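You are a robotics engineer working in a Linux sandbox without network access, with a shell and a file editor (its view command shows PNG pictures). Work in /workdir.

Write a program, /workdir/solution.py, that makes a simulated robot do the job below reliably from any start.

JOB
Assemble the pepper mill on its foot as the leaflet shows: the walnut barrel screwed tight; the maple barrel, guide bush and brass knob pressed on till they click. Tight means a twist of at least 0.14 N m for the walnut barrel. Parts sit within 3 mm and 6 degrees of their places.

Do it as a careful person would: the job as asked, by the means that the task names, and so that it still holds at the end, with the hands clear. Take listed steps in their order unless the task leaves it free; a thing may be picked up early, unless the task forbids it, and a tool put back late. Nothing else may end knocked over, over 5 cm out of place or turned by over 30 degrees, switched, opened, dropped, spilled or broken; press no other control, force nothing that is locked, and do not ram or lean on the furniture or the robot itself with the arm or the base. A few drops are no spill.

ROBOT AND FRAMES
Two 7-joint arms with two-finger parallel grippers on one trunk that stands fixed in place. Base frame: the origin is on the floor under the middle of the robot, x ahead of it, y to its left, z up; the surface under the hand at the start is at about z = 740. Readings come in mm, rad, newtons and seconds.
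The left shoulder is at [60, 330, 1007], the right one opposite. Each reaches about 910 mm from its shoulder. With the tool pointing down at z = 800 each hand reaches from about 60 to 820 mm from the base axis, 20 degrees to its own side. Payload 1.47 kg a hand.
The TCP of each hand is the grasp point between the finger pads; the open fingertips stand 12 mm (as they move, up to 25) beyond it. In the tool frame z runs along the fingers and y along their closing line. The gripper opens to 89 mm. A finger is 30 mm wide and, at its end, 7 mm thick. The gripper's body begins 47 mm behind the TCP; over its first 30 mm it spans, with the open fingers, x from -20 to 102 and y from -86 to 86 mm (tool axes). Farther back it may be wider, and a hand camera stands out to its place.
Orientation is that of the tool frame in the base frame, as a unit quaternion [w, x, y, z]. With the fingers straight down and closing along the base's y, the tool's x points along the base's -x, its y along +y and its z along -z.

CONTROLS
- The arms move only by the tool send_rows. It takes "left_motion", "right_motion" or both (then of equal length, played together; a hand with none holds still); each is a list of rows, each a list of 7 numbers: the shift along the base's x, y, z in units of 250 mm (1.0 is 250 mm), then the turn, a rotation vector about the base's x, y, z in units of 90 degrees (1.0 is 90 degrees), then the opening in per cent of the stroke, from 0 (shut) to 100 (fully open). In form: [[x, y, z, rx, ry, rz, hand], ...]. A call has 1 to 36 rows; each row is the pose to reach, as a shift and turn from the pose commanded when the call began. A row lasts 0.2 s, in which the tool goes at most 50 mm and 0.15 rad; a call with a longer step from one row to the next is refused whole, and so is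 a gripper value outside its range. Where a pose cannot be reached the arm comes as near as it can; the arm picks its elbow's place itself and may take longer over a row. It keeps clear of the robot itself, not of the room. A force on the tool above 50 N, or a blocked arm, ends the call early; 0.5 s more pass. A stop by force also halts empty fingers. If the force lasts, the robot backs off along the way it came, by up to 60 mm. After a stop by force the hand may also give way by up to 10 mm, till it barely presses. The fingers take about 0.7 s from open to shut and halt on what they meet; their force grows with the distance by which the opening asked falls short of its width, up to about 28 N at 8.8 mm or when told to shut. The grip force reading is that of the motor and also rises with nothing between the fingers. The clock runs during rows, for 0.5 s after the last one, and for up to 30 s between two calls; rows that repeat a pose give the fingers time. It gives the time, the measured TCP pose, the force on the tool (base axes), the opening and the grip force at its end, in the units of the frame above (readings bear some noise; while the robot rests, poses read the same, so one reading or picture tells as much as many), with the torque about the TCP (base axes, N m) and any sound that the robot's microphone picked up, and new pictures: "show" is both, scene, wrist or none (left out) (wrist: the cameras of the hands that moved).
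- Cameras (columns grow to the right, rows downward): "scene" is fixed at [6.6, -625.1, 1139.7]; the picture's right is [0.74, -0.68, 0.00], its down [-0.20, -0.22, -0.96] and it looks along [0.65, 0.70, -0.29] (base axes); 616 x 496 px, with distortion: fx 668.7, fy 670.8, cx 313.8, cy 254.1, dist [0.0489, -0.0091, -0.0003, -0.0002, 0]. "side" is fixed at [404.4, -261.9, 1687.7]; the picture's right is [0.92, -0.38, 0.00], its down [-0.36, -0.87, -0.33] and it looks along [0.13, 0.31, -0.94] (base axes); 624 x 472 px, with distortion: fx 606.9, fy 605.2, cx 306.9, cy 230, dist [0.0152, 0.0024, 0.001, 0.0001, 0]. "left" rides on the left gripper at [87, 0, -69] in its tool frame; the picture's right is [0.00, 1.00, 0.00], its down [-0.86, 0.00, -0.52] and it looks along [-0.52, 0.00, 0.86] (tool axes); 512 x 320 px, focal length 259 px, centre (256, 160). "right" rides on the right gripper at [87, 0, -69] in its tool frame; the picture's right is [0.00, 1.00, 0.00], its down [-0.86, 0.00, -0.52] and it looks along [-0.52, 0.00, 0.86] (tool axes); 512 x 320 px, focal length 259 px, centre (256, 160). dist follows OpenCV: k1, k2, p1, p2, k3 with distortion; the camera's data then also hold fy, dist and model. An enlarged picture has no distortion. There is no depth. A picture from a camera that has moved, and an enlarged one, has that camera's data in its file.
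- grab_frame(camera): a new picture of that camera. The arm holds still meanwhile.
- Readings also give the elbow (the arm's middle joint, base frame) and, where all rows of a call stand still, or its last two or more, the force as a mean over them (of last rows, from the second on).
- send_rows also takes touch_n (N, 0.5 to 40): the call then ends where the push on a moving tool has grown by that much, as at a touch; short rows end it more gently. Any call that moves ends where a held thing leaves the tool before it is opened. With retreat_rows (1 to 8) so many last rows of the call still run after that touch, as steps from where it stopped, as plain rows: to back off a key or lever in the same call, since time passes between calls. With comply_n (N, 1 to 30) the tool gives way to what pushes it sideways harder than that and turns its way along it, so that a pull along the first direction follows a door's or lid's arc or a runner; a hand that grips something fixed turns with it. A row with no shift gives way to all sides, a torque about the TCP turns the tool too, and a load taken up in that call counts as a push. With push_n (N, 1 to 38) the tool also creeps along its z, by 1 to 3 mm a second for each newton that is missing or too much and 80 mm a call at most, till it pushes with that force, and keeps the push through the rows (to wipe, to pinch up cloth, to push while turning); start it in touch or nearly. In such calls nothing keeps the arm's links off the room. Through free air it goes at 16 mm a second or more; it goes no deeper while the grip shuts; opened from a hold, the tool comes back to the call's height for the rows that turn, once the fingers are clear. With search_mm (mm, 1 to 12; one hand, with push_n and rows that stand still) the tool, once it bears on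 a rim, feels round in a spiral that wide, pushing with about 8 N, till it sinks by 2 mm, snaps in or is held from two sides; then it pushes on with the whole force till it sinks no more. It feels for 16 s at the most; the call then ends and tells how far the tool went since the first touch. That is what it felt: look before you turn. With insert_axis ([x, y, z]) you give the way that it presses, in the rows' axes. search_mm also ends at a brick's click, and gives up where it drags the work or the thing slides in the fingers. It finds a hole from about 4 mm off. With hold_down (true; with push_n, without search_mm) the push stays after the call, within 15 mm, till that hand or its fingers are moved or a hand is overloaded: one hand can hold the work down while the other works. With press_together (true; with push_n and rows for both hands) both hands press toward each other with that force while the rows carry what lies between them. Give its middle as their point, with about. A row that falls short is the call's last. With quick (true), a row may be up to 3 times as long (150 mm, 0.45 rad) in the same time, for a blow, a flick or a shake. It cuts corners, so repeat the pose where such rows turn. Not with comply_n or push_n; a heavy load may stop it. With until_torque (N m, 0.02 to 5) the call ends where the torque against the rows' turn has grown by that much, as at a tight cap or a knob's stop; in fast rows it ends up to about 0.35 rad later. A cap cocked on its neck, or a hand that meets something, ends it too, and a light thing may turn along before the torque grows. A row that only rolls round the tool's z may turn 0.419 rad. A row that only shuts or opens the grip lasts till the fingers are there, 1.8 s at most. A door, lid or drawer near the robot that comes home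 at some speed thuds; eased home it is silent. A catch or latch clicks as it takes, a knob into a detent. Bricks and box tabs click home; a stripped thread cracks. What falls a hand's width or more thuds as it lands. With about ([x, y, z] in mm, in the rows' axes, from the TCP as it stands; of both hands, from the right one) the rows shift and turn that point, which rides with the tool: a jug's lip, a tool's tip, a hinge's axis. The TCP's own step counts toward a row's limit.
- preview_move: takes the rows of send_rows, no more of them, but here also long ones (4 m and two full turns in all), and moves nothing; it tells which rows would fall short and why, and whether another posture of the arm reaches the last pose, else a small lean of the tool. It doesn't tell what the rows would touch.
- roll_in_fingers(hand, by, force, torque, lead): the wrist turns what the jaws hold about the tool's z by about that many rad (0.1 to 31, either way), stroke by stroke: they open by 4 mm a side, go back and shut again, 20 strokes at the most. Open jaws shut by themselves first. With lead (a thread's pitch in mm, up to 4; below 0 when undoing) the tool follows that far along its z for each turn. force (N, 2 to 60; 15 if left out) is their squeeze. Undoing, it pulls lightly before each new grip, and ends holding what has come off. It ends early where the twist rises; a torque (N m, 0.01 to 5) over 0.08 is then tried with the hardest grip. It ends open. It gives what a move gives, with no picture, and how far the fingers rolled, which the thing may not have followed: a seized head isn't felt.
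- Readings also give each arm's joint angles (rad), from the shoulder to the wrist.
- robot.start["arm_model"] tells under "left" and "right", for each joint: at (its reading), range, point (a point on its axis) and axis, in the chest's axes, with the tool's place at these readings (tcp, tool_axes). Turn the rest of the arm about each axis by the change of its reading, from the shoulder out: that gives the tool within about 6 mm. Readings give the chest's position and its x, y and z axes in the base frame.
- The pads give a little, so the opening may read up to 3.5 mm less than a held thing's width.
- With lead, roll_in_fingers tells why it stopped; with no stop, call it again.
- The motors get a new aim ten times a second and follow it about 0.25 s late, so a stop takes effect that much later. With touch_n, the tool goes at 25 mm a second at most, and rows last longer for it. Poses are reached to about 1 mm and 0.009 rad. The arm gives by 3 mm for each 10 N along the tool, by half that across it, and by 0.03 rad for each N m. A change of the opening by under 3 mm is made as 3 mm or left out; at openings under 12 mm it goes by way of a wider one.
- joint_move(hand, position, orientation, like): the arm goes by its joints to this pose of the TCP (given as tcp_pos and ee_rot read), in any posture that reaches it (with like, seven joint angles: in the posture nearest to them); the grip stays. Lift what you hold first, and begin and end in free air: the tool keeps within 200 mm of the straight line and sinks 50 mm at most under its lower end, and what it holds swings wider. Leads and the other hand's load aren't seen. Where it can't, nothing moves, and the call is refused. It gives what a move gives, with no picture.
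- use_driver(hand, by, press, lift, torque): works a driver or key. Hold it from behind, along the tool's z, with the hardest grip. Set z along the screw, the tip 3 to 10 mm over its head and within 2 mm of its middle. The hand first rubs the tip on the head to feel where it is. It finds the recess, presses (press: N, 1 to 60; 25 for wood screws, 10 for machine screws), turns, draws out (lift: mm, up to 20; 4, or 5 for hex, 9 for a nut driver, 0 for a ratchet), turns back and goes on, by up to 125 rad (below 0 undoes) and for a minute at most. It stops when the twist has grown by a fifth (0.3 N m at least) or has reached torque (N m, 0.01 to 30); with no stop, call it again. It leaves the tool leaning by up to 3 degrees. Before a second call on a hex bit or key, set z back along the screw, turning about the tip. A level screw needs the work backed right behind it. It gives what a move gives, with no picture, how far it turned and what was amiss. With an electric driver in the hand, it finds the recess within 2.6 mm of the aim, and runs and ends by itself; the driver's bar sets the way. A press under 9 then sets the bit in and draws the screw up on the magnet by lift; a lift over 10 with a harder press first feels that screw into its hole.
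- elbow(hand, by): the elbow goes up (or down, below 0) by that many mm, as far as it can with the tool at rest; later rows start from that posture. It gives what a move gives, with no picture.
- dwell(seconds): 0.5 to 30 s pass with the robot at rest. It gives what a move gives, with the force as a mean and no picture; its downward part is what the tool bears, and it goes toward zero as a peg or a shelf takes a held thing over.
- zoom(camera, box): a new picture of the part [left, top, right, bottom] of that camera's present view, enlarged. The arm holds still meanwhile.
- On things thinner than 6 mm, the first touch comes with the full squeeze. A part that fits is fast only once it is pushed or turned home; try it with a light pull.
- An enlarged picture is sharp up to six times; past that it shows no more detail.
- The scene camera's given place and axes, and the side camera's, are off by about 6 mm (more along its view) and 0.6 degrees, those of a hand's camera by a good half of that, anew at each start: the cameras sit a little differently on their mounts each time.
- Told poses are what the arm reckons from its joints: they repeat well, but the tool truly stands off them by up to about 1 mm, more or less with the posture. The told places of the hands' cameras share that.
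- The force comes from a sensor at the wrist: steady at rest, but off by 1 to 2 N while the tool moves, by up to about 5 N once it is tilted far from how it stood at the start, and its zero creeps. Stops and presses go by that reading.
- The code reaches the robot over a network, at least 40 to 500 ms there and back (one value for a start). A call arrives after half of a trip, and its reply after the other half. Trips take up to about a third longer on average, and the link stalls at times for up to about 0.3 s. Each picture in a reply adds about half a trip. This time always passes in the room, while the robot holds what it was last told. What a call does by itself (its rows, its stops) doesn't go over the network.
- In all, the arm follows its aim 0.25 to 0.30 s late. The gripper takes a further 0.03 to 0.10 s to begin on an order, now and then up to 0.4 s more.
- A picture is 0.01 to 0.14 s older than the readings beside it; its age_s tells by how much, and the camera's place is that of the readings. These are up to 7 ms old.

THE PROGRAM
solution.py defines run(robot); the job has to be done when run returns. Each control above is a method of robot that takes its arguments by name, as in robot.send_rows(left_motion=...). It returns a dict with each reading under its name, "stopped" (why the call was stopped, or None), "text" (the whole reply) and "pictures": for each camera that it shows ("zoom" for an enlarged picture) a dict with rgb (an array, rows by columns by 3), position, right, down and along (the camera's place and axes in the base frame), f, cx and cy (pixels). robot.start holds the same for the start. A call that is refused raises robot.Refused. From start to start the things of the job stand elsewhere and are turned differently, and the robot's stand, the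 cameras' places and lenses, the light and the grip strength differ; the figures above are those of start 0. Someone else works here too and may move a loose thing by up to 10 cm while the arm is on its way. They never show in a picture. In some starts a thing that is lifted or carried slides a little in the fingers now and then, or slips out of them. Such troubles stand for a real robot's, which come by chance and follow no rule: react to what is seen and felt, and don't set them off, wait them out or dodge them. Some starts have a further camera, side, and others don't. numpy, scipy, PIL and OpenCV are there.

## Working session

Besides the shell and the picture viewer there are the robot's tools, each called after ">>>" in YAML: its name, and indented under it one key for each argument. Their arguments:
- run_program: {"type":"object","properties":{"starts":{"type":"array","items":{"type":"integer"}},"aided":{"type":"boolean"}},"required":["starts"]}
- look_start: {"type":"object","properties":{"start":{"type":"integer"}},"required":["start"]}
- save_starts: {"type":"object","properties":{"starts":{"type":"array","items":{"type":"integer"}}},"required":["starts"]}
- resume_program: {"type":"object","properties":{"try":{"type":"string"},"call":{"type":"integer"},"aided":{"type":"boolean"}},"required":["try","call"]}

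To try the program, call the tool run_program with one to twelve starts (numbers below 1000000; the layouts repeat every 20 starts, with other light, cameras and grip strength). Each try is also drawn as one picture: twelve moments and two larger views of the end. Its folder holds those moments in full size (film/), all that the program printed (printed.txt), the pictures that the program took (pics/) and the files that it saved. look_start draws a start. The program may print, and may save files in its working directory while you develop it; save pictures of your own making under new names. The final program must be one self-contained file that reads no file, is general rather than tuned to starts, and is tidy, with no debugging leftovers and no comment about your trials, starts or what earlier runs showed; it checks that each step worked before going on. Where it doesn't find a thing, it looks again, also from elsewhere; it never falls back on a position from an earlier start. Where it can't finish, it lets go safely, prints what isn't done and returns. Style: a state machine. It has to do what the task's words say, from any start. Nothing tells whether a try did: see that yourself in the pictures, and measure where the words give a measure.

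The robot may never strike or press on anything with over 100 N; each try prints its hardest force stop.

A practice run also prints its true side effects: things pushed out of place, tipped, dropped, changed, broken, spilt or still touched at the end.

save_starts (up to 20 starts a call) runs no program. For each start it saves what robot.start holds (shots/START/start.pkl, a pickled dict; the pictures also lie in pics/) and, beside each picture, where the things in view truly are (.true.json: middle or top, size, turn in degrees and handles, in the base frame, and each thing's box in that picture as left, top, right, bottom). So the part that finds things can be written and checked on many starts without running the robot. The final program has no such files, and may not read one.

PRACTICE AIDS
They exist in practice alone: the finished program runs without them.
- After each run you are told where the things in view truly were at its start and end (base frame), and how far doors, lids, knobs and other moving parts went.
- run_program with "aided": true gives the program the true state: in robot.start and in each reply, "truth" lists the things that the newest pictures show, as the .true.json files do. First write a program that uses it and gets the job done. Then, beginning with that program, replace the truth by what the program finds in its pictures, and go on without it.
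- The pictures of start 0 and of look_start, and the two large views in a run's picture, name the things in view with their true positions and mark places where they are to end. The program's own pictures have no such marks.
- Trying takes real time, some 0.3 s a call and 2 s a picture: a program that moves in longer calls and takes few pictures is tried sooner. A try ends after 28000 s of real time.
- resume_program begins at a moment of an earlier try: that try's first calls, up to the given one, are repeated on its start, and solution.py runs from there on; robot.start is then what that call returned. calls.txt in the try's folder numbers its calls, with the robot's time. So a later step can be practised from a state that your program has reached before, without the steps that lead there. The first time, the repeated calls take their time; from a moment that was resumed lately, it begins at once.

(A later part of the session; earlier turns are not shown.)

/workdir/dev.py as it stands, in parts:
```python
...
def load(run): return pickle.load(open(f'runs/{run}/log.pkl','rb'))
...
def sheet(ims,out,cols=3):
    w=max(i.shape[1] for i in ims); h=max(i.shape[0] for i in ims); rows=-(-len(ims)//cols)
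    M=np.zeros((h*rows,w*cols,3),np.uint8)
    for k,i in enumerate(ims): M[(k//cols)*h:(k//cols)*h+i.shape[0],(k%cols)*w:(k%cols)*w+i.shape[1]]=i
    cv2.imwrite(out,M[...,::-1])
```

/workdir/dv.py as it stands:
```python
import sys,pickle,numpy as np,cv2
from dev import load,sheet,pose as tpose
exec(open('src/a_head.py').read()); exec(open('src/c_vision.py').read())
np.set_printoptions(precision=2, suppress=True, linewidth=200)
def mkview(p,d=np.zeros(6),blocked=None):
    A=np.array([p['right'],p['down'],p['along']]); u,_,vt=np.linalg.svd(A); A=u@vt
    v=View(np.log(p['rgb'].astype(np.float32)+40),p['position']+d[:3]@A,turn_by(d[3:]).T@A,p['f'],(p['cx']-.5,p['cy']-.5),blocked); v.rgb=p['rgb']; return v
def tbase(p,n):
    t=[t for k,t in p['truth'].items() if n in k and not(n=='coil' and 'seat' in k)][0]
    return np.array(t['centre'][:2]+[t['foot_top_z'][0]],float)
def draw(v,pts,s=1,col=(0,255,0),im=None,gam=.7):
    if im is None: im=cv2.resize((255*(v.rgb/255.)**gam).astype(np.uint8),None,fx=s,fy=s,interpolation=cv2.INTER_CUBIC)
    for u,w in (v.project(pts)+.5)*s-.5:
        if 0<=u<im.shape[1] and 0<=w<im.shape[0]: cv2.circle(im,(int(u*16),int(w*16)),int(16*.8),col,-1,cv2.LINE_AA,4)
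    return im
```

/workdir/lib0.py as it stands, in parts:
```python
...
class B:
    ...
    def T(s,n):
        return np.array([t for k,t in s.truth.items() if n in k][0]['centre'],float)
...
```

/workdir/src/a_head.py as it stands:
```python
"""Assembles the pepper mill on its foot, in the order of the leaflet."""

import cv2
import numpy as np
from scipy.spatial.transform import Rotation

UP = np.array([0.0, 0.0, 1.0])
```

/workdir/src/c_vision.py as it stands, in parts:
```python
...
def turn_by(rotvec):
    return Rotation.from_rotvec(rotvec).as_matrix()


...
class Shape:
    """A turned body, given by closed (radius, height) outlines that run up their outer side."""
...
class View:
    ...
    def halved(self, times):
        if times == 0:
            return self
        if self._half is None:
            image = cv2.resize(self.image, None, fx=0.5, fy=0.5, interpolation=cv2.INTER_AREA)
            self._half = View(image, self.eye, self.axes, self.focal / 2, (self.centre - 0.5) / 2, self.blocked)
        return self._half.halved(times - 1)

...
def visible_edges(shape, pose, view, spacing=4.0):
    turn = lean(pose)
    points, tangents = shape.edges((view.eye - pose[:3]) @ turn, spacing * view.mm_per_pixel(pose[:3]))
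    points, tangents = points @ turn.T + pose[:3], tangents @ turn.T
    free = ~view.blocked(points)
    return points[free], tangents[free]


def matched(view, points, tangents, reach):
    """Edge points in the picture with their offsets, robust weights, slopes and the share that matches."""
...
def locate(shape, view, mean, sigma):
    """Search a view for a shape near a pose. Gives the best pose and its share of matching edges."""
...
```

View /workdir/tmp/a.png

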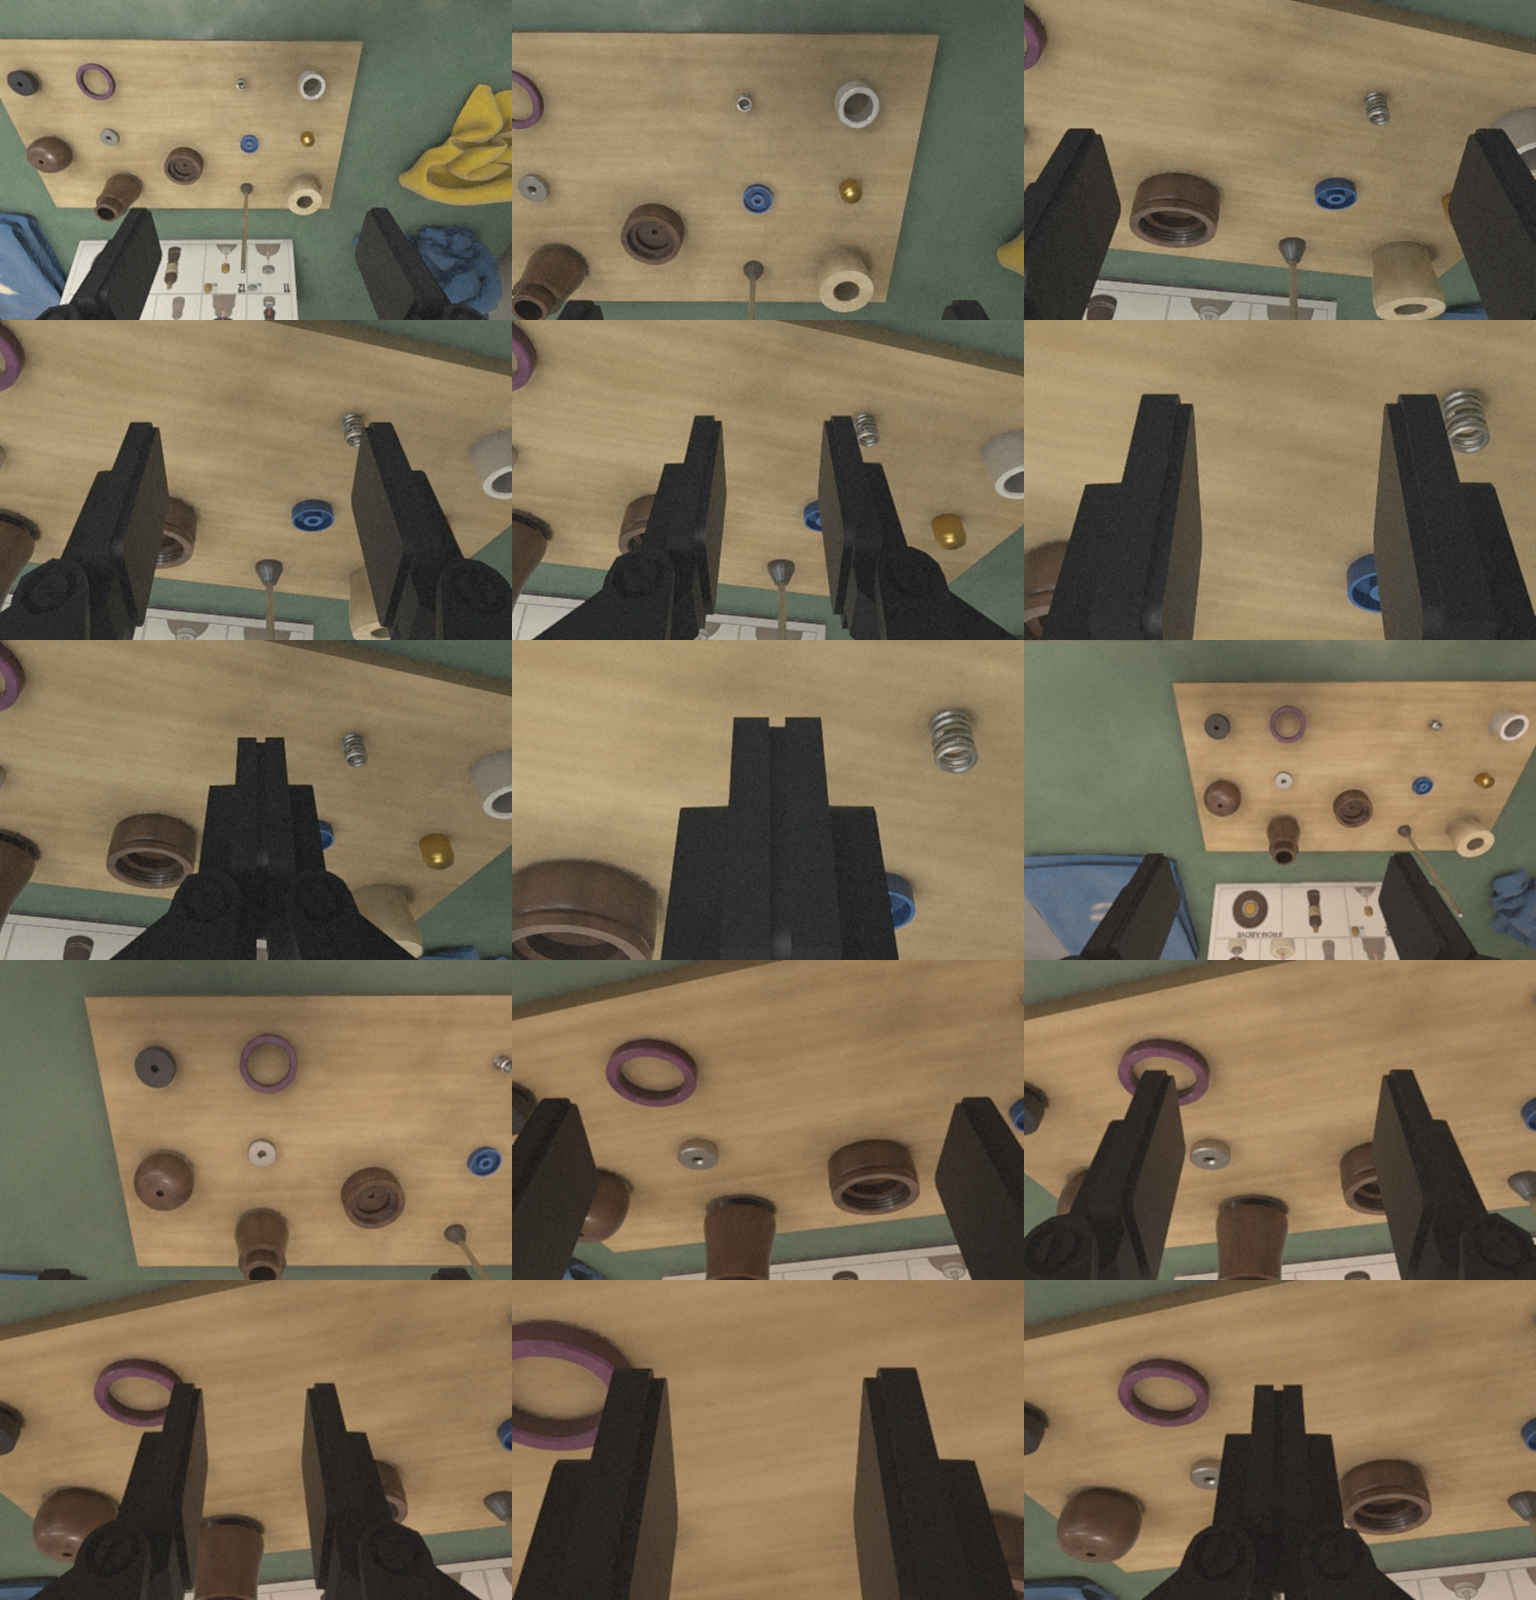

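```bash
cd /workdir && cat > prof0.py <<'E'
PROF=dict(
 foot=[(3.3,0),(26.5,0),(27.3,1),(28.2,6),(28.5,12),(28.4,17),(27.3,19),(28.4,20),(27.6,24),(22,24),(21,23),(21,15),(16.7,15),(16.7,8),(3.3,8)],
 shaft=[(0,0),(11,0),(11,4),(5.5,14),(3,14),(3,158.4),(1.5,160),(0,160)],
 coil=[(5.3,0),(6,.7),(6,13.3),(5.3,14),(4.6,13.3),(4.6,.7)],
 burr=[(12,0),(15.4,0),(16,.6),(16,22),(15.4,22.6),(12.5,22.6),(11.5,21.6)],
 seat=[(3.3,0),(13.3,0),(13.7,.4),(13.7,8),(12.3,8),(12.3,2),(6,2),(6,8),(3.3,8)],
 walnut=[(17,0),(20.5,0),(20.5,9),(27.3,9),(27.5,14),(27,20),(26,25),(24.7,30),(23.3,35),(22.3,40),(21.5,47),(21.5,52),(16.6,52),(16.6,68),(15.6,69),(12.3,69),(12.3,40),(17,30)],
 band=[(17.8,0),(22.7,0),(23.5,.8),(23.5,7.2),(22.7,8),(17.8,8),(17,7.2),(17,.8)],
 maple=[(17,0),(22.5,0),(22.7,6),(23.1,10),(23.7,14),(24.5,19),(25.3,24),(26.3,32),(26.4,37),(25.8,42),(12.7,42),(12,41.3),(12,14),(17,14)],
 bush=[(3.3,0),(11,0),(12,1),(12,6),(16,6),(16,15),(15,16),(3.3,16)],
 head=[(3.5,0),(22,0),(25,3),(26.8,8),(27.4,14),(26.9,20),(25.3,25),(22.5,29),(18,32),(11,33.7),(3.5,34)],
 collar=[(3.3,0),(12.2,0),(13,.8),(13,7.2),(12.2,8),(4.5,8),(3.3,7)],
 knob=[(3,0),(9.6,0),(10,.4),(10,12),(9.2,14.5),(7.6,16.6),(5,18.2),(0,19),(0,10),(3,10)],
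)
E
cat > ba.py <<'E'
from dv import *
from prof0 import PROF
P0={k:np.array(v,float) for k,v in PROF.items()}; PR={k:v.copy() for k,v in P0.items()}
obs=[]
for r in('011_start1','012_start2','012_start5'):
    for p in load(r):
        n=p['tag'] if p['tag']!='tip' else 'shaft'
        if n in PR and p['cam']!='scene':
            P=tbase(p,n); P[2]=754
            obs.append(dict(p=p,n=n,cam=(r,p['cam']),key=(r,n,tuple(P[:2])),P=P))
# drop views taken with stale truth
keys={}
for o in obs: keys.setdefault(o['key'],[]).append(o)
idx={};N=0
def alloc(k,n):
    global N
    if k not in idx: idx[k]=slice(N,N+n); N+=n
for o in obs: alloc(o['cam'],6); alloc(o['key'],3)
for n in PR: alloc(n,PR[n].size)
x=np.zeros(N)
for c in {o['cam'] for o in obs}:
    D=[]
    for o in obs:
        if o['cam']==c and o['n'] in('burr','seat','band','bush','walnut','maple'):
            v=mkview(o['p']); q,sh=locate(Shape(PR[o['n']]),v,np.r_[o['P'],0,0],[4,4,4,.01,.01]); D.append(-v.axes@(q[:3]-o['P']))
    x[idx[c]][:3]=np.median(D,0); print(c,x[idx[c]])
for o in obs: o['v']=mkview(o['p']); o['A']=o['v'].axes.copy(); o['e']=o['v'].eye.copy(); o['j']=np.zeros(3)
def setcam(o):
    d=x[idx[o['cam']]]; v=o['v']; A=turn_by(d[3:]).T@o['A']; e=o['e']+d[:3]@o['A']+o['j']
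    for l in range(3): w=v.halved(l); w.eye=e; w.axes=A
for it,(lev,reach) in enumerate([(2,3),(2,3),(2,2),(1,3),(1,3),(1,3),(1,2),(1,2),(0,3),(0,3),(0,3),(0,2),(0,2),(0,2),(0,2)]):
    H=np.zeros((N,N)); g=np.zeros(N); S={n:Shape(PR[n]) for n in PR}; shs={}
    for o in obs:
        setcam(o); n=o['n']; q=np.r_[o['P']+x[idx[o['key']]],0,0]; v=o['v'].halved(lev if n not in('coil',) else min(lev,1))
        pts,off,w,sl,sh=matched(v,*visible_edges(S[n],q,v,3),reach); shs.setdefault(n,[]).append(sh); o['sh']=sh
        if not len(pts): continue
        loc=pts-q[:3]; rr=np.hypot(loc[:,0],loc[:,1]); rz=np.c_[rr,loc[:,2]]; a,b=S[n].a,S[n].b
        t=np.clip(((rz[:,None]-a)*(b-a)).sum(2)/((b-a)**2).sum(1),0,1); k=np.linalg.norm(a+t[...,None]*(b-a)-rz[:,None],axis=2).argmin(1); t=t[np.arange(len(k)),k]
        dr=(sl[:,:2]*loc[:,:2]).sum(1)/np.maximum(rr,1e-6); J=np.zeros((len(pts),N)); i=np.arange(len(pts)); s0=idx[n].start; m=len(a)
        for kk,ww in((k,1-t),((k+1)%m,t)): J[i,s0+2*kk]+=ww*dr; J[i,s0+2*kk+1]+=ww*sl[:,2]
        J[:,idx[o['key']]]=sl; J[:,idx[o['cam']]]=np.c_[-sl@o['A'].T,-np.cross(pts-v.eye,sl)@o['A'].T]
        w=w*(loc[:,2]>1.2).clip(.15,1)
        # per-view jitter, marginalised
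        Jj=-sl; Hj=Jj.T@(w[:,None]*Jj)+np.eye(3)/.15**2; B=Jj.T@(w[:,None]*J); gj=Jj.T@(w*off)-o['j']/.15**2
        Hi=np.linalg.inv(Hj); H+=J.T@(w[:,None]*J)-B.T@Hi@B; g+=J.T@(w*off)-B.T@Hi@gj; o['bk']=(Hi,gj,B)
    def prior(vec,res,s):
        global H,g
        H+=np.outer(vec,vec)/s**2; g+=vec*res/s**2
    E=np.eye(N)
    for k,s in idx.items():
        sig=[3.5]*3+[.006]*3 if s.stop-s.start==6 and k not in PR else [.5,.5,.3] if k not in PR else [.6]*(s.stop-s.start)
        for i,sg in zip(range(s.start,s.stop),sig): prior(E[i],-x[i],sg)
    for n in PR:
        s0=idx[n].start; m=len(P0[n])
        for i in range(m):
            for c in(0,1):
                a,b=s0+2*i+c,s0+2*((i+1)%m)+c
                if P0[n][i,c]==0: prior(E[a],-x[a],.003)
                if P0[n][i,c]==P0[n][(i+1)%m,c]: prior(E[a]-E[b],x[b]-x[a],.003)
                else: prior(E[a]-E[b],x[b]-x[a],.5)
    dx=np.linalg.solve(H,g); x+=dx
    for o in obs:
        if 'bk' in o: Hi,gj,B=o['bk']; o['j']=o['j']+Hi@(gj-B@dx)
    for n in PR: PR[n]=P0[n]+x[idx[n]].reshape(-1,2); PR[n][P0[n]==0]=0
    print(it,{n:round(float(np.median(s)),2) for n,s in shs.items()})
for k,s in idx.items():
    if k not in PR: print(k,x[s][:3],np.degrees(x[s][3:]) if s.stop-s.start==6 else '')
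print('jitter',np.std([o['A']@o['j'] for o in obs],0))
with open('prof1.py','w') as f:
    f.write('PROF=dict(\n')
    for n in PR: f.write(f" {n}={[(round(float(a),2),round(float(b),2)) for a,b in PR[n]]},\n")
    f.write(')\n')
pickle.dump({k:x[s] for k,s in idx.items()},open('tmp/ba.pkl','wb'))
ims=[]
for n in PR:
    for o in [o for o in obs if o['n']==n and o['cam'][0]=='012_start2' and o['p']['tag']!='tip'][-2:]:
        setcam(o); ims.append(draw(o['v'],visible_edges(Shape(PR[n]),np.r_[o['P']+x[idx[o['key']]],0,0],o['v'],7)[0]))
sheet(ims[:12],'tmp/a.png',3); sheet(ims[12:],'tmp/b.png',3)
E
time python3 ba.py; cat prof1.py
```

```text
('012_start5', 'right') [ 2.85  0.32 -2.07  0.    0.    0.  ]
('012_start2', 'right') [-0.51 -1.26  2.88  0.    0.    0.  ]
('011_start1', 'right') [ 6.14 -1.1   1.13  0.    0.    0.  ]
('012_start5', 'left') [-2.73 -4.83  5.63  0.    0.    0.  ]
('011_start1', 'left') [-2.68  0.08 -3.55  0.    0.    0.  ]
('012_start2', 'left') [-1.42 -0.08  1.12  0.    0.    0.  ]
0 {'coil': 0.7, 'burr': 0.81, 'seat': 0.83, 'knob': 0.88, 'shaft': 0.74, 'maple': 0.77, 'band': 0.85, 'bush': 0.69, 'collar': 0.78, 'head': 0.74, 'walnut': 0.69, 'foot': 0.73}
1 {'coil': 0.78, 'burr': 0.92, 'seat': 0.9, 'knob': 0.96, 'shaft': 0.79, 'maple': 0.8, 'band': 0.94, 'bush': 0.74, 'collar': 0.81, 'head': 0.77, 'walnut': 0.72, 'foot': 0.82}
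2 {'coil': 0.7, 'burr': 0.93, 'seat': 0.85, 'knob': 0.95, 'shaft': 0.85, 'maple': 0.77, 'band': 0.92, 'bush': 0.71, 'collar': 0.75, 'head': 0.74, 'walnut': 0.66, 'foot': 0.76}
3 {'coil': 0.82, 'burr': 0.92, 'seat': 0.86, 'knob': 0.95, 'shaft': 0.9, 'maple': 0.81, 'band': 0.9, 'bush': 0.82, 'collar': 0.89, 'head': 0.78, 'walnut': 0.78, 'foot': 0.81}
4 {'coil': 0.83, 'burr': 0.94, 'seat': 0.92, 'knob': 0.82, 'shaft': 0.93, 'maple': 0.82, 'band': 0.92, 'bush': 0.86, 'collar': 0.92, 'head': 0.77, 'walnut': 0.85, 'foot': 0.81}
5 {'coil': 0.84, 'burr': 0.94, 'seat': 0.93, 'knob': 0.82, 'shaft': 0.93, 'maple': 0.82, 'band': 0.93, 'bush': 0.86, 'collar': 0.92, 'head': 0.79, 'walnut': 0.84, 'foot': 0.82}
6 {'coil': 0.77, 'burr': 0.9, 'seat': 0.88, 'knob': 0.78, 'shaft': 0.91, 'maple': 0.76, 'band': 0.89, 'bush': 0.84, 'collar': 0.9, 'head': 0.76, 'walnut': 0.79, 'foot': 0.78}
7 {'coil': 0.78, 'burr': 0.9, 'seat': 0.88, 'knob': 0.79, 'shaft': 0.91, 'maple': 0.76, 'band': 0.9, 'bush': 0.84, 'collar': 0.9, 'head': 0.77, 'walnut': 0.79, 'foot': 0.78}
8 {'coil': 0.71, 'burr': 0.85, 'seat': 0.92, 'knob': 0.76, 'shaft': 0.89, 'maple': 0.73, 'band': 0.82, 'bush': 0.86, 'collar': 0.9, 'head': 0.69, 'walnut': 0.85, 'foot': 0.78}
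9 {'coil': 0.74, 'burr': 0.87, 'seat': 0.93, 'knob': 0.77, 'shaft': 0.89, 'maple': 0.77, 'band': 0.84, 'bush': 0.86, 'collar': 0.92, 'head': 0.76, 'walnut': 0.87, 'foot': 0.8}
10 {'coil': 0.76, 'burr': 0.86, 'seat': 0.93, 'knob': 0.78, 'shaft': 0.9, 'maple': 0.82, 'band': 0.85, 'bush': 0.86, 'collar': 0.92, 'head': 0.76, 'walnut': 0.88, 'foot': 0.8}
11 {'coil': 0.63, 'burr': 0.79, 'seat': 0.9, 'knob': 0.71, 'shaft': 0.86, 'maple': 0.83, 'band': 0.77, 'bush': 0.83, 'collar': 0.9, 'head': 0.7, 'walnut': 0.84, 'foot': 0.73}
12 {'coil': 0.64, 'burr': 0.79, 'seat': 0.9, 'knob': 0.72, 'shaft': 0.86, 'maple': 0.84, 'band': 0.78, 'bush': 0.84, 'collar': 0.9, 'head': 0.7, 'walnut': 0.84, 'foot': 0.73}
13 {'coil': 0.65, 'burr': 0.79, 'seat': 0.9, 'knob': 0.72, 'shaft': 0.86, 'maple': 0.84, 'band': 0.78, 'bush': 0.84, 'collar': 0.9, 'head': 0.71, 'walnut': 0.84, 'foot': 0.73}
14 {'coil': 0.67, 'burr': 0.79, 'seat': 0.9, 'knob': 0.72, 'shaft': 0.86, 'maple': 0.84, 'band': 0.78, 'bush': 0.84, 'collar': 0.9, 'head': 0.71, 'walnut': 0.84, 'foot': 0.73}
('011_start1', 'left') [-2.78 -0.61 -4.29] [-0.3   0.11 -0.31]
('011_start1', 'coil', (np.float64(435.0), np.float64(95.0))) [0.14 0.05 0.07] 
('011_start1', 'burr', (np.float64(435.0), np.float64(185.0))) [-0.03 -0.09  0.11] 
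('011_start1', 'seat', (np.float64(525.0), np.float64(105.0))) [-0.1  -0.   -0.08] 
('011_start1', 'knob', (np.float64(515.0), np.float64(190.0))) [ 0.12  0.08 -0.05] 
('011_start1', 'shaft', (np.float64(610.0), np.float64(100.0))) [-0.05 -0.05 -0.17] 
('011_start1', 'maple', (np.float64(605.0), np.float64(190.0))) [-0.06  0.09  0.11] 
('011_start1', 'right') [ 4.56 -0.16  1.19] [0.29 0.51 0.05]
('011_start1', 'band', (np.float64(435.0), np.float64(-95.0))) [ 0.07  0.21 -0.2 ] 
('011_start1', 'bush', (np.float64(435.0), np.float64(-185.0))) [0.07 0.08 0.1 ] 
('011_start1', 'collar', (np.float64(515.0), np.float64(-100.0))) [-0.01 -0.06  0.17] 
('011_start1', 'head', (np.float64(540.0), np.float64(-190.0))) [-0.23 -0.13  0.11] 
('011_start1', 'walnut', (np.float64(605.0), np.float64(-100.0))) [-0.05 -0.22 -0.09] 
('011_start1', 'foot', (np.float64(560.0), np.float64(5.0))) [ 0.03  0.1  -0.08] 
('012_start2', 'left') [-1.23 -0.4   0.76] [-0.19 -0.05 -0.06]
('012_start2', 'coil', (np.float64(485.0), np.float64(195.0))) [0.13 0.26 0.12] 
('012_start2', 'burr', (np.float64(485.0), np.float64(285.0))) [0.25 0.27 0.09] 
('012_start2', 'seat', (np.float64(575.0), np.float64(205.0))) [ 0.14  0.08 -0.03] 
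('012_start2', 'knob', (np.float64(565.0), np.float64(290.0))) [-0.1  -0.12 -0.03] 
('012_start2', 'shaft', (np.float64(660.0), np.float64(200.0))) [-0.37 -0.27 -0.12] 
('012_start2', 'maple', (np.float64(655.0), np.float64(290.0))) [ 0.   -0.23 -0.02] 
('012_start2', 'right') [-0.62 -0.44  2.85] [ 0.21 -0.01  0.22]
('012_start2', 'band', (np.float64(485.0), np.float64(5.0))) [-0.1  -0.01 -0.11] 
('012_start2', 'bush', (np.float64(485.0), np.float64(-85.0))) [ 0.12 -0.09  0.04] 
('012_start2', 'collar', (np.float64(565.0), np.float64(0.0))) [-0.13  0.03  0.13] 
('012_start2', 'head', (np.float64(590.0), np.float64(-90.0))) [0.06 0.05 0.09] 
('012_start2', 'walnut', (np.float64(655.0), np.float64(0.0))) [0.13 0.03 0.08] 
('012_start2', 'foot', (np.float64(610.0), np.float64(105.0))) [-0.07 -0.04 -0.23] 
('012_start5', 'left') [-1.36 -4.82  5.22] [ 0.02 -0.28 -0.54]
('012_start5', 'coil', (np.float64(535.0), np.float64(145.0))) [ 0.11  0.16 -0.13] 
('012_start5', 'burr', (np.float64(535.0), np.float64(235.0))) [-0.06 -0.01  0.15] 
('012_start5', 'burr', (np.float64(573.0), np.float64(183.0))) [0. 0. 0.] 
('012_start5', 'seat', (np.float64(625.0), np.float64(155.0))) [0.1  0.04 0.01] 
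('012_start5', 'knob', (np.float64(615.0), np.float64(240.0))) [ 0.08  0.07 -0.05] 
('012_start5', 'shaft', (np.float64(710.0), np.float64(150.0))) [-0.28 -0.12  0.09] 
('012_start5', 'maple', (np.float64(705.0), np.float64(240.0))) [ 0.02 -0.08 -0.03] 
('012_start5', 'right') [ 2.46  0.67 -2.23] [0.1  0.04 0.39]
('012_start5', 'band', (np.float64(535.0), np.float64(-45.0))) [-0.12  0.09 -0.04] 
('012_start5', 'bush', (np.float64(535.0), np.float64(-135.0))) [-0.04  0.04 -0.03] 
('012_start5', 'collar', (np.float64(615.0), np.float64(-50.0))) [ 0.05 -0.04  0.12] 
('012_start5', 'head', (np.float64(640.0), np.float64(-140.0))) [-0.13  0.06  0.2 ] 
('012_start5', 'walnut', (np.float64(705.0), np.float64(-50.0))) [ 0.04 -0.15 -0.11] 
('012_start5', 'foot', (np.float64(660.0), np.float64(55.0))) [ 0.22 -0.04 -0.16] 
jitter [0.09 0.13 0.04]
PROF=dict(
 foot=[(3.17, 0.0), (26.72, 0.0), (28.02, 0.0), (28.27, 5.66), (28.41, 12.06), (28.28, 17.48), (27.15, 18.36), (28.15, 20.53), (27.41, 24.02), (22.13, 24.02), (21.36, 22.57), (21.36, 15.1), (16.36, 15.1), (16.36, 8.19), (3.17, 8.19)],
 shaft=[(0.0, 0.0), (10.81, 0.0), (10.81, 3.74), (5.54, 14.06), (3.0, 14.06), (3.0, 158.51), (1.57, 159.97), (0.0, 159.97)],
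 coil=[(5.01, 0.0), (5.72, 0.56), (5.72, 13.48), (4.81, 13.73), (4.73, 13.2), (4.73, 0.66)],
 burr=[(11.89, 0.0), (15.05, 0.0), (16.01, 0.68), (16.01, 22.08), (16.04, 22.1), (11.31, 22.09), (11.55, 21.7)],
 seat=[(3.27, 0.0), (13.39, 0.0), (13.97, 0.25), (13.97, 7.96), (12.48, 7.96), (12.48, 2.05), (6.03, 2.05), (6.03, 7.99), (3.27, 7.99)],
 walnut=[(16.91, 0.0), (20.24, 0.0), (20.24, 8.77), (27.36, 8.77), (27.45, 13.69), (26.22, 19.7), (25.08, 24.75), (24.08, 29.85), (23.17, 34.96), (22.28, 40.0), (22.39, 47.0), (22.39, 51.93), (16.89, 51.93), (16.89, 67.89), (15.94, 68.98), (12.25, 68.98), (12.25, 39.99), (16.91, 30.0)],
 band=[(18.22, 0.0), (22.78, 0.0), (23.29, -0.19), (23.29, 6.37), (23.56, 7.47), (18.17, 7.47), (17.14, 7.4), (17.14, 0.62)],
 maple=[(17.11, 0.0), (22.53, 0.0), (22.73, 6.01), (23.05, 10.01), (23.71, 14.01), (24.61, 19.01), (25.67, 23.99), (26.62, 31.95), (26.42, 36.84), (25.62, 41.95), (13.15, 41.95), (12.35, 41.07), (12.35, 13.93), (17.11, 13.93)],
 bush=[(3.29, 0.0), (11.0, 0.0), (11.94, 0.78), (11.94, 6.93), (15.94, 6.93), (15.94, 14.96), (14.95, 16.01), (3.29, 16.02)],
 head=[(3.42, 0.0), (21.87, 0.0), (25.17, 2.66), (27.23, 8.07), (27.53, 13.91), (26.71, 20.38), (24.83, 25.25), (21.52, 29.87), (18.03, 32.26), (10.98, 33.76), (3.42, 33.9)],
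 collar=[(3.22, 0.0), (11.77, 0.0), (12.98, 0.63), (12.98, 7.07), (12.18, 7.92), (4.44, 7.92), (3.23, 6.66)],
 knob=[(2.99, 0.0), (9.58, 0.0), (9.95, -0.04), (9.95, 12.74), (9.25, 14.55), (8.68, 16.17), (5.32, 18.32), (0.0, 19.05), (0.0, 10.01), (2.99, 10.01)],
)
real	0m17.262s
user	0m25.314s
sys	0m1.764s
```

```bash
cd /workdir && cat > prof0.py <<'E'
PROF=dict(
 foot=[(3.2,0),(27.2,0),(28,.8),(28.3,6),(28.4,12),(28.3,17.5),(27.2,19),(28.2,20.5),(27.4,24),(22.1,24),(21.3,22.6),(21.3,15),(16.4,15),(16.4,8.2),(3.2,8.2)],
 shaft=[(0,0),(10.8,0),(10.8,3.8),(5.5,14),(3,14),(3,158.5),(1.5,160),(0,160)],
 coil=[(5.3,0),(6,.7),(6,13.3),(5.3,14),(4.6,13.3),(4.6,.7)],
 burr=[(12,0),(15.2,0),(16,.8),(16,22.2),(15.2,23),(12.6,23),(11.6,22),(11.6,1)],
 seat=[(3.3,0),(13.5,0),(14,.5),(14,8),(12.5,8),(12.5,2),(6,2),(6,8),(3.3,8)],
 walnut=[(17,0),(20.3,0),(20.3,9),(27.3,9),(27.5,13.7),(26.2,19.7),(25.1,25),(24.1,30),(23.2,35),(22.5,40),(22.3,47),(22.4,52),(16.9,52),(16.9,68),(15.9,69),(12.25,69),(12.25,40),(17,30)],
 band=[(18.2,0),(22.7,0),(23.5,.8),(23.5,7.2),(22.7,8),(18.2,8),(17.2,7),(17.2,1)],
 maple=[(17.1,0),(22.5,0),(22.7,6),(23.05,10),(23.7,14),(24.6,19),(25.7,24),(26.6,32),(26.4,37),(25.6,42),(13.2,42),(12.3,41.1),(12.3,14),(17.1,14)],
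 bush=[(3.3,0),(11,0),(12,1),(12,7),(16,7),(16,15),(15,16),(3.3,16)],
 head=[(3.4,0),(22.5,0),(25.2,2.7),(27.2,8),(27.5,14),(26.7,20.4),(24.8,25.2),(21.8,29.6),(18,32.2),(11,33.8),(3.4,34)],
 collar=[(3.2,0),(12.2,0),(13,.8),(13,7.2),(12.2,8),(4.5,8),(3.2,6.7)],
 knob=[(3,0),(9.6,0),(10,.4),(10,12.5),(9.4,14.5),(8.3,16.3),(5.3,18.3),(0,19),(0,10),(3,10)],
)
E
sed -i 's/enumerate(\[(2,3),(2,3),(2,2),(1,3),(1,3),(1,3),/enumerate([(1,3),(1,3),/' ba.py; python3 ba.py | grep -E "^11|left'\)|right'\)|jitter"; cat prof1.py
```

```text
('012_start5', 'right') [ 2.88  0.37 -2.21  0.    0.    0.  ]
('012_start5', 'left') [-2.75 -4.84  4.87  0.    0.    0.  ]
('011_start1', 'left') [-2.78  0.36 -4.17  0.    0.    0.  ]
('012_start2', 'left') [-1.45  0.25  0.69  0.    0.    0.  ]
('011_start1', 'right') [ 6.2  -1.08  0.97  0.    0.    0.  ]
('012_start2', 'right') [-0.48 -1.14  2.59  0.    0.    0.  ]
('011_start1', 'left') [-2.75 -0.48 -4.39] [-0.27  0.09 -0.29]
('011_start1', 'right') [ 4.55 -0.35  1.09] [0.23 0.51 0.05]
('012_start2', 'left') [-1.22 -0.28  0.66] [-0.17 -0.05 -0.06]
('012_start2', 'right') [-0.62 -0.6   2.76] [ 0.17 -0.    0.22]
('012_start5', 'left') [-1.52 -4.72  5.1 ] [ 0.03 -0.24 -0.54]
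('012_start5', 'right') [ 2.46  0.46 -2.32] [0.04 0.04 0.38]
jitter [0.11 0.12 0.04]
PROF=dict(
 foot=[(3.17, 0.0), (27.23, 0.0), (28.11, -0.03), (28.28, 5.69), (28.43, 11.97), (28.26, 17.71), (26.82, 19.81), (28.18, 20.47), (27.44, 23.97), (22.12, 23.97), (21.37, 22.33), (21.37, 15.07), (16.35, 15.07), (16.35, 8.18), (3.17, 8.18)],
 shaft=[(0.0, 0.0), (10.83, 0.0), (10.83, 3.71), (5.55, 14.08), (3.0, 14.08), (3.01, 158.56), (1.57, 160.02), (0.0, 160.02)],
 coil=[(4.93, 0.0), (5.75, 0.62), (5.74, 13.49), (5.0, 13.92), (4.24, 13.06), (4.24, 0.61)],
 burr=[(11.84, 0.0), (14.87, 0.0), (16.0, 0.78), (16.0, 22.18), (15.21, 23.05), (12.5, 23.05), (11.5, 21.99), (11.5, 0.99)],
 seat=[(3.27, 0.0), (13.45, 0.0), (13.97, 0.31), (13.97, 8.01), (12.48, 8.01), (12.48, 2.1), (6.03, 2.1), (6.03, 8.04), (3.27, 8.04)],
 walnut=[(16.96, 0.0), (20.15, 0.0), (20.15, 8.76), (27.35, 8.76), (27.49, 13.46), (26.21, 19.6), (25.03, 24.94), (24.04, 29.97), (23.18, 34.99), (22.29, 39.98), (21.94, 46.91), (22.47, 51.93), (16.91, 51.93), (16.91, 67.88), (15.96, 68.98), (12.26, 68.98), (12.26, 39.99), (16.96, 30.0)],
 band=[(18.32, 0.0), (22.72, 0.0), (23.42, -0.16), (23.42, 7.24), (22.68, 8.13), (18.05, 8.13), (17.29, 7.25), (17.29, 0.69)],
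 maple=[(17.13, 0.0), (22.53, 0.0), (22.74, 6.01), (23.05, 10.0), (23.72, 14.0), (24.6, 19.03), (25.69, 24.04), (26.63, 31.99), (26.43, 36.88), (25.62, 41.97), (13.16, 41.97), (12.36, 41.09), (12.36, 14.0), (17.13, 14.0)],
 bush=[(3.29, 0.0), (10.9, 0.0), (11.9, 0.82), (11.9, 7.02), (15.95, 7.02), (15.95, 15.04), (14.97, 16.1), (3.29, 16.1)],
 head=[(3.42, 0.0), (22.25, 0.0), (25.15, 2.52), (27.26, 8.05), (27.54, 14.0), (26.61, 20.77), (24.53, 25.7), (20.94, 30.36), (16.89, 32.65), (10.6, 33.89), (3.42, 33.8)],
 collar=[(3.23, 0.0), (11.85, 0.0), (12.99, 0.59), (12.99, 7.03), (12.19, 7.89), (4.44, 7.89), (3.23, 6.63)],
 knob=[(3.05, 0.0), (9.78, 0.0), (9.94, 0.66), (9.94, 12.98), (9.26, 14.67), (8.7, 16.32), (5.33, 18.5), (0.0, 19.08), (0.0, 10.02), (3.05, 10.02)],
)
```

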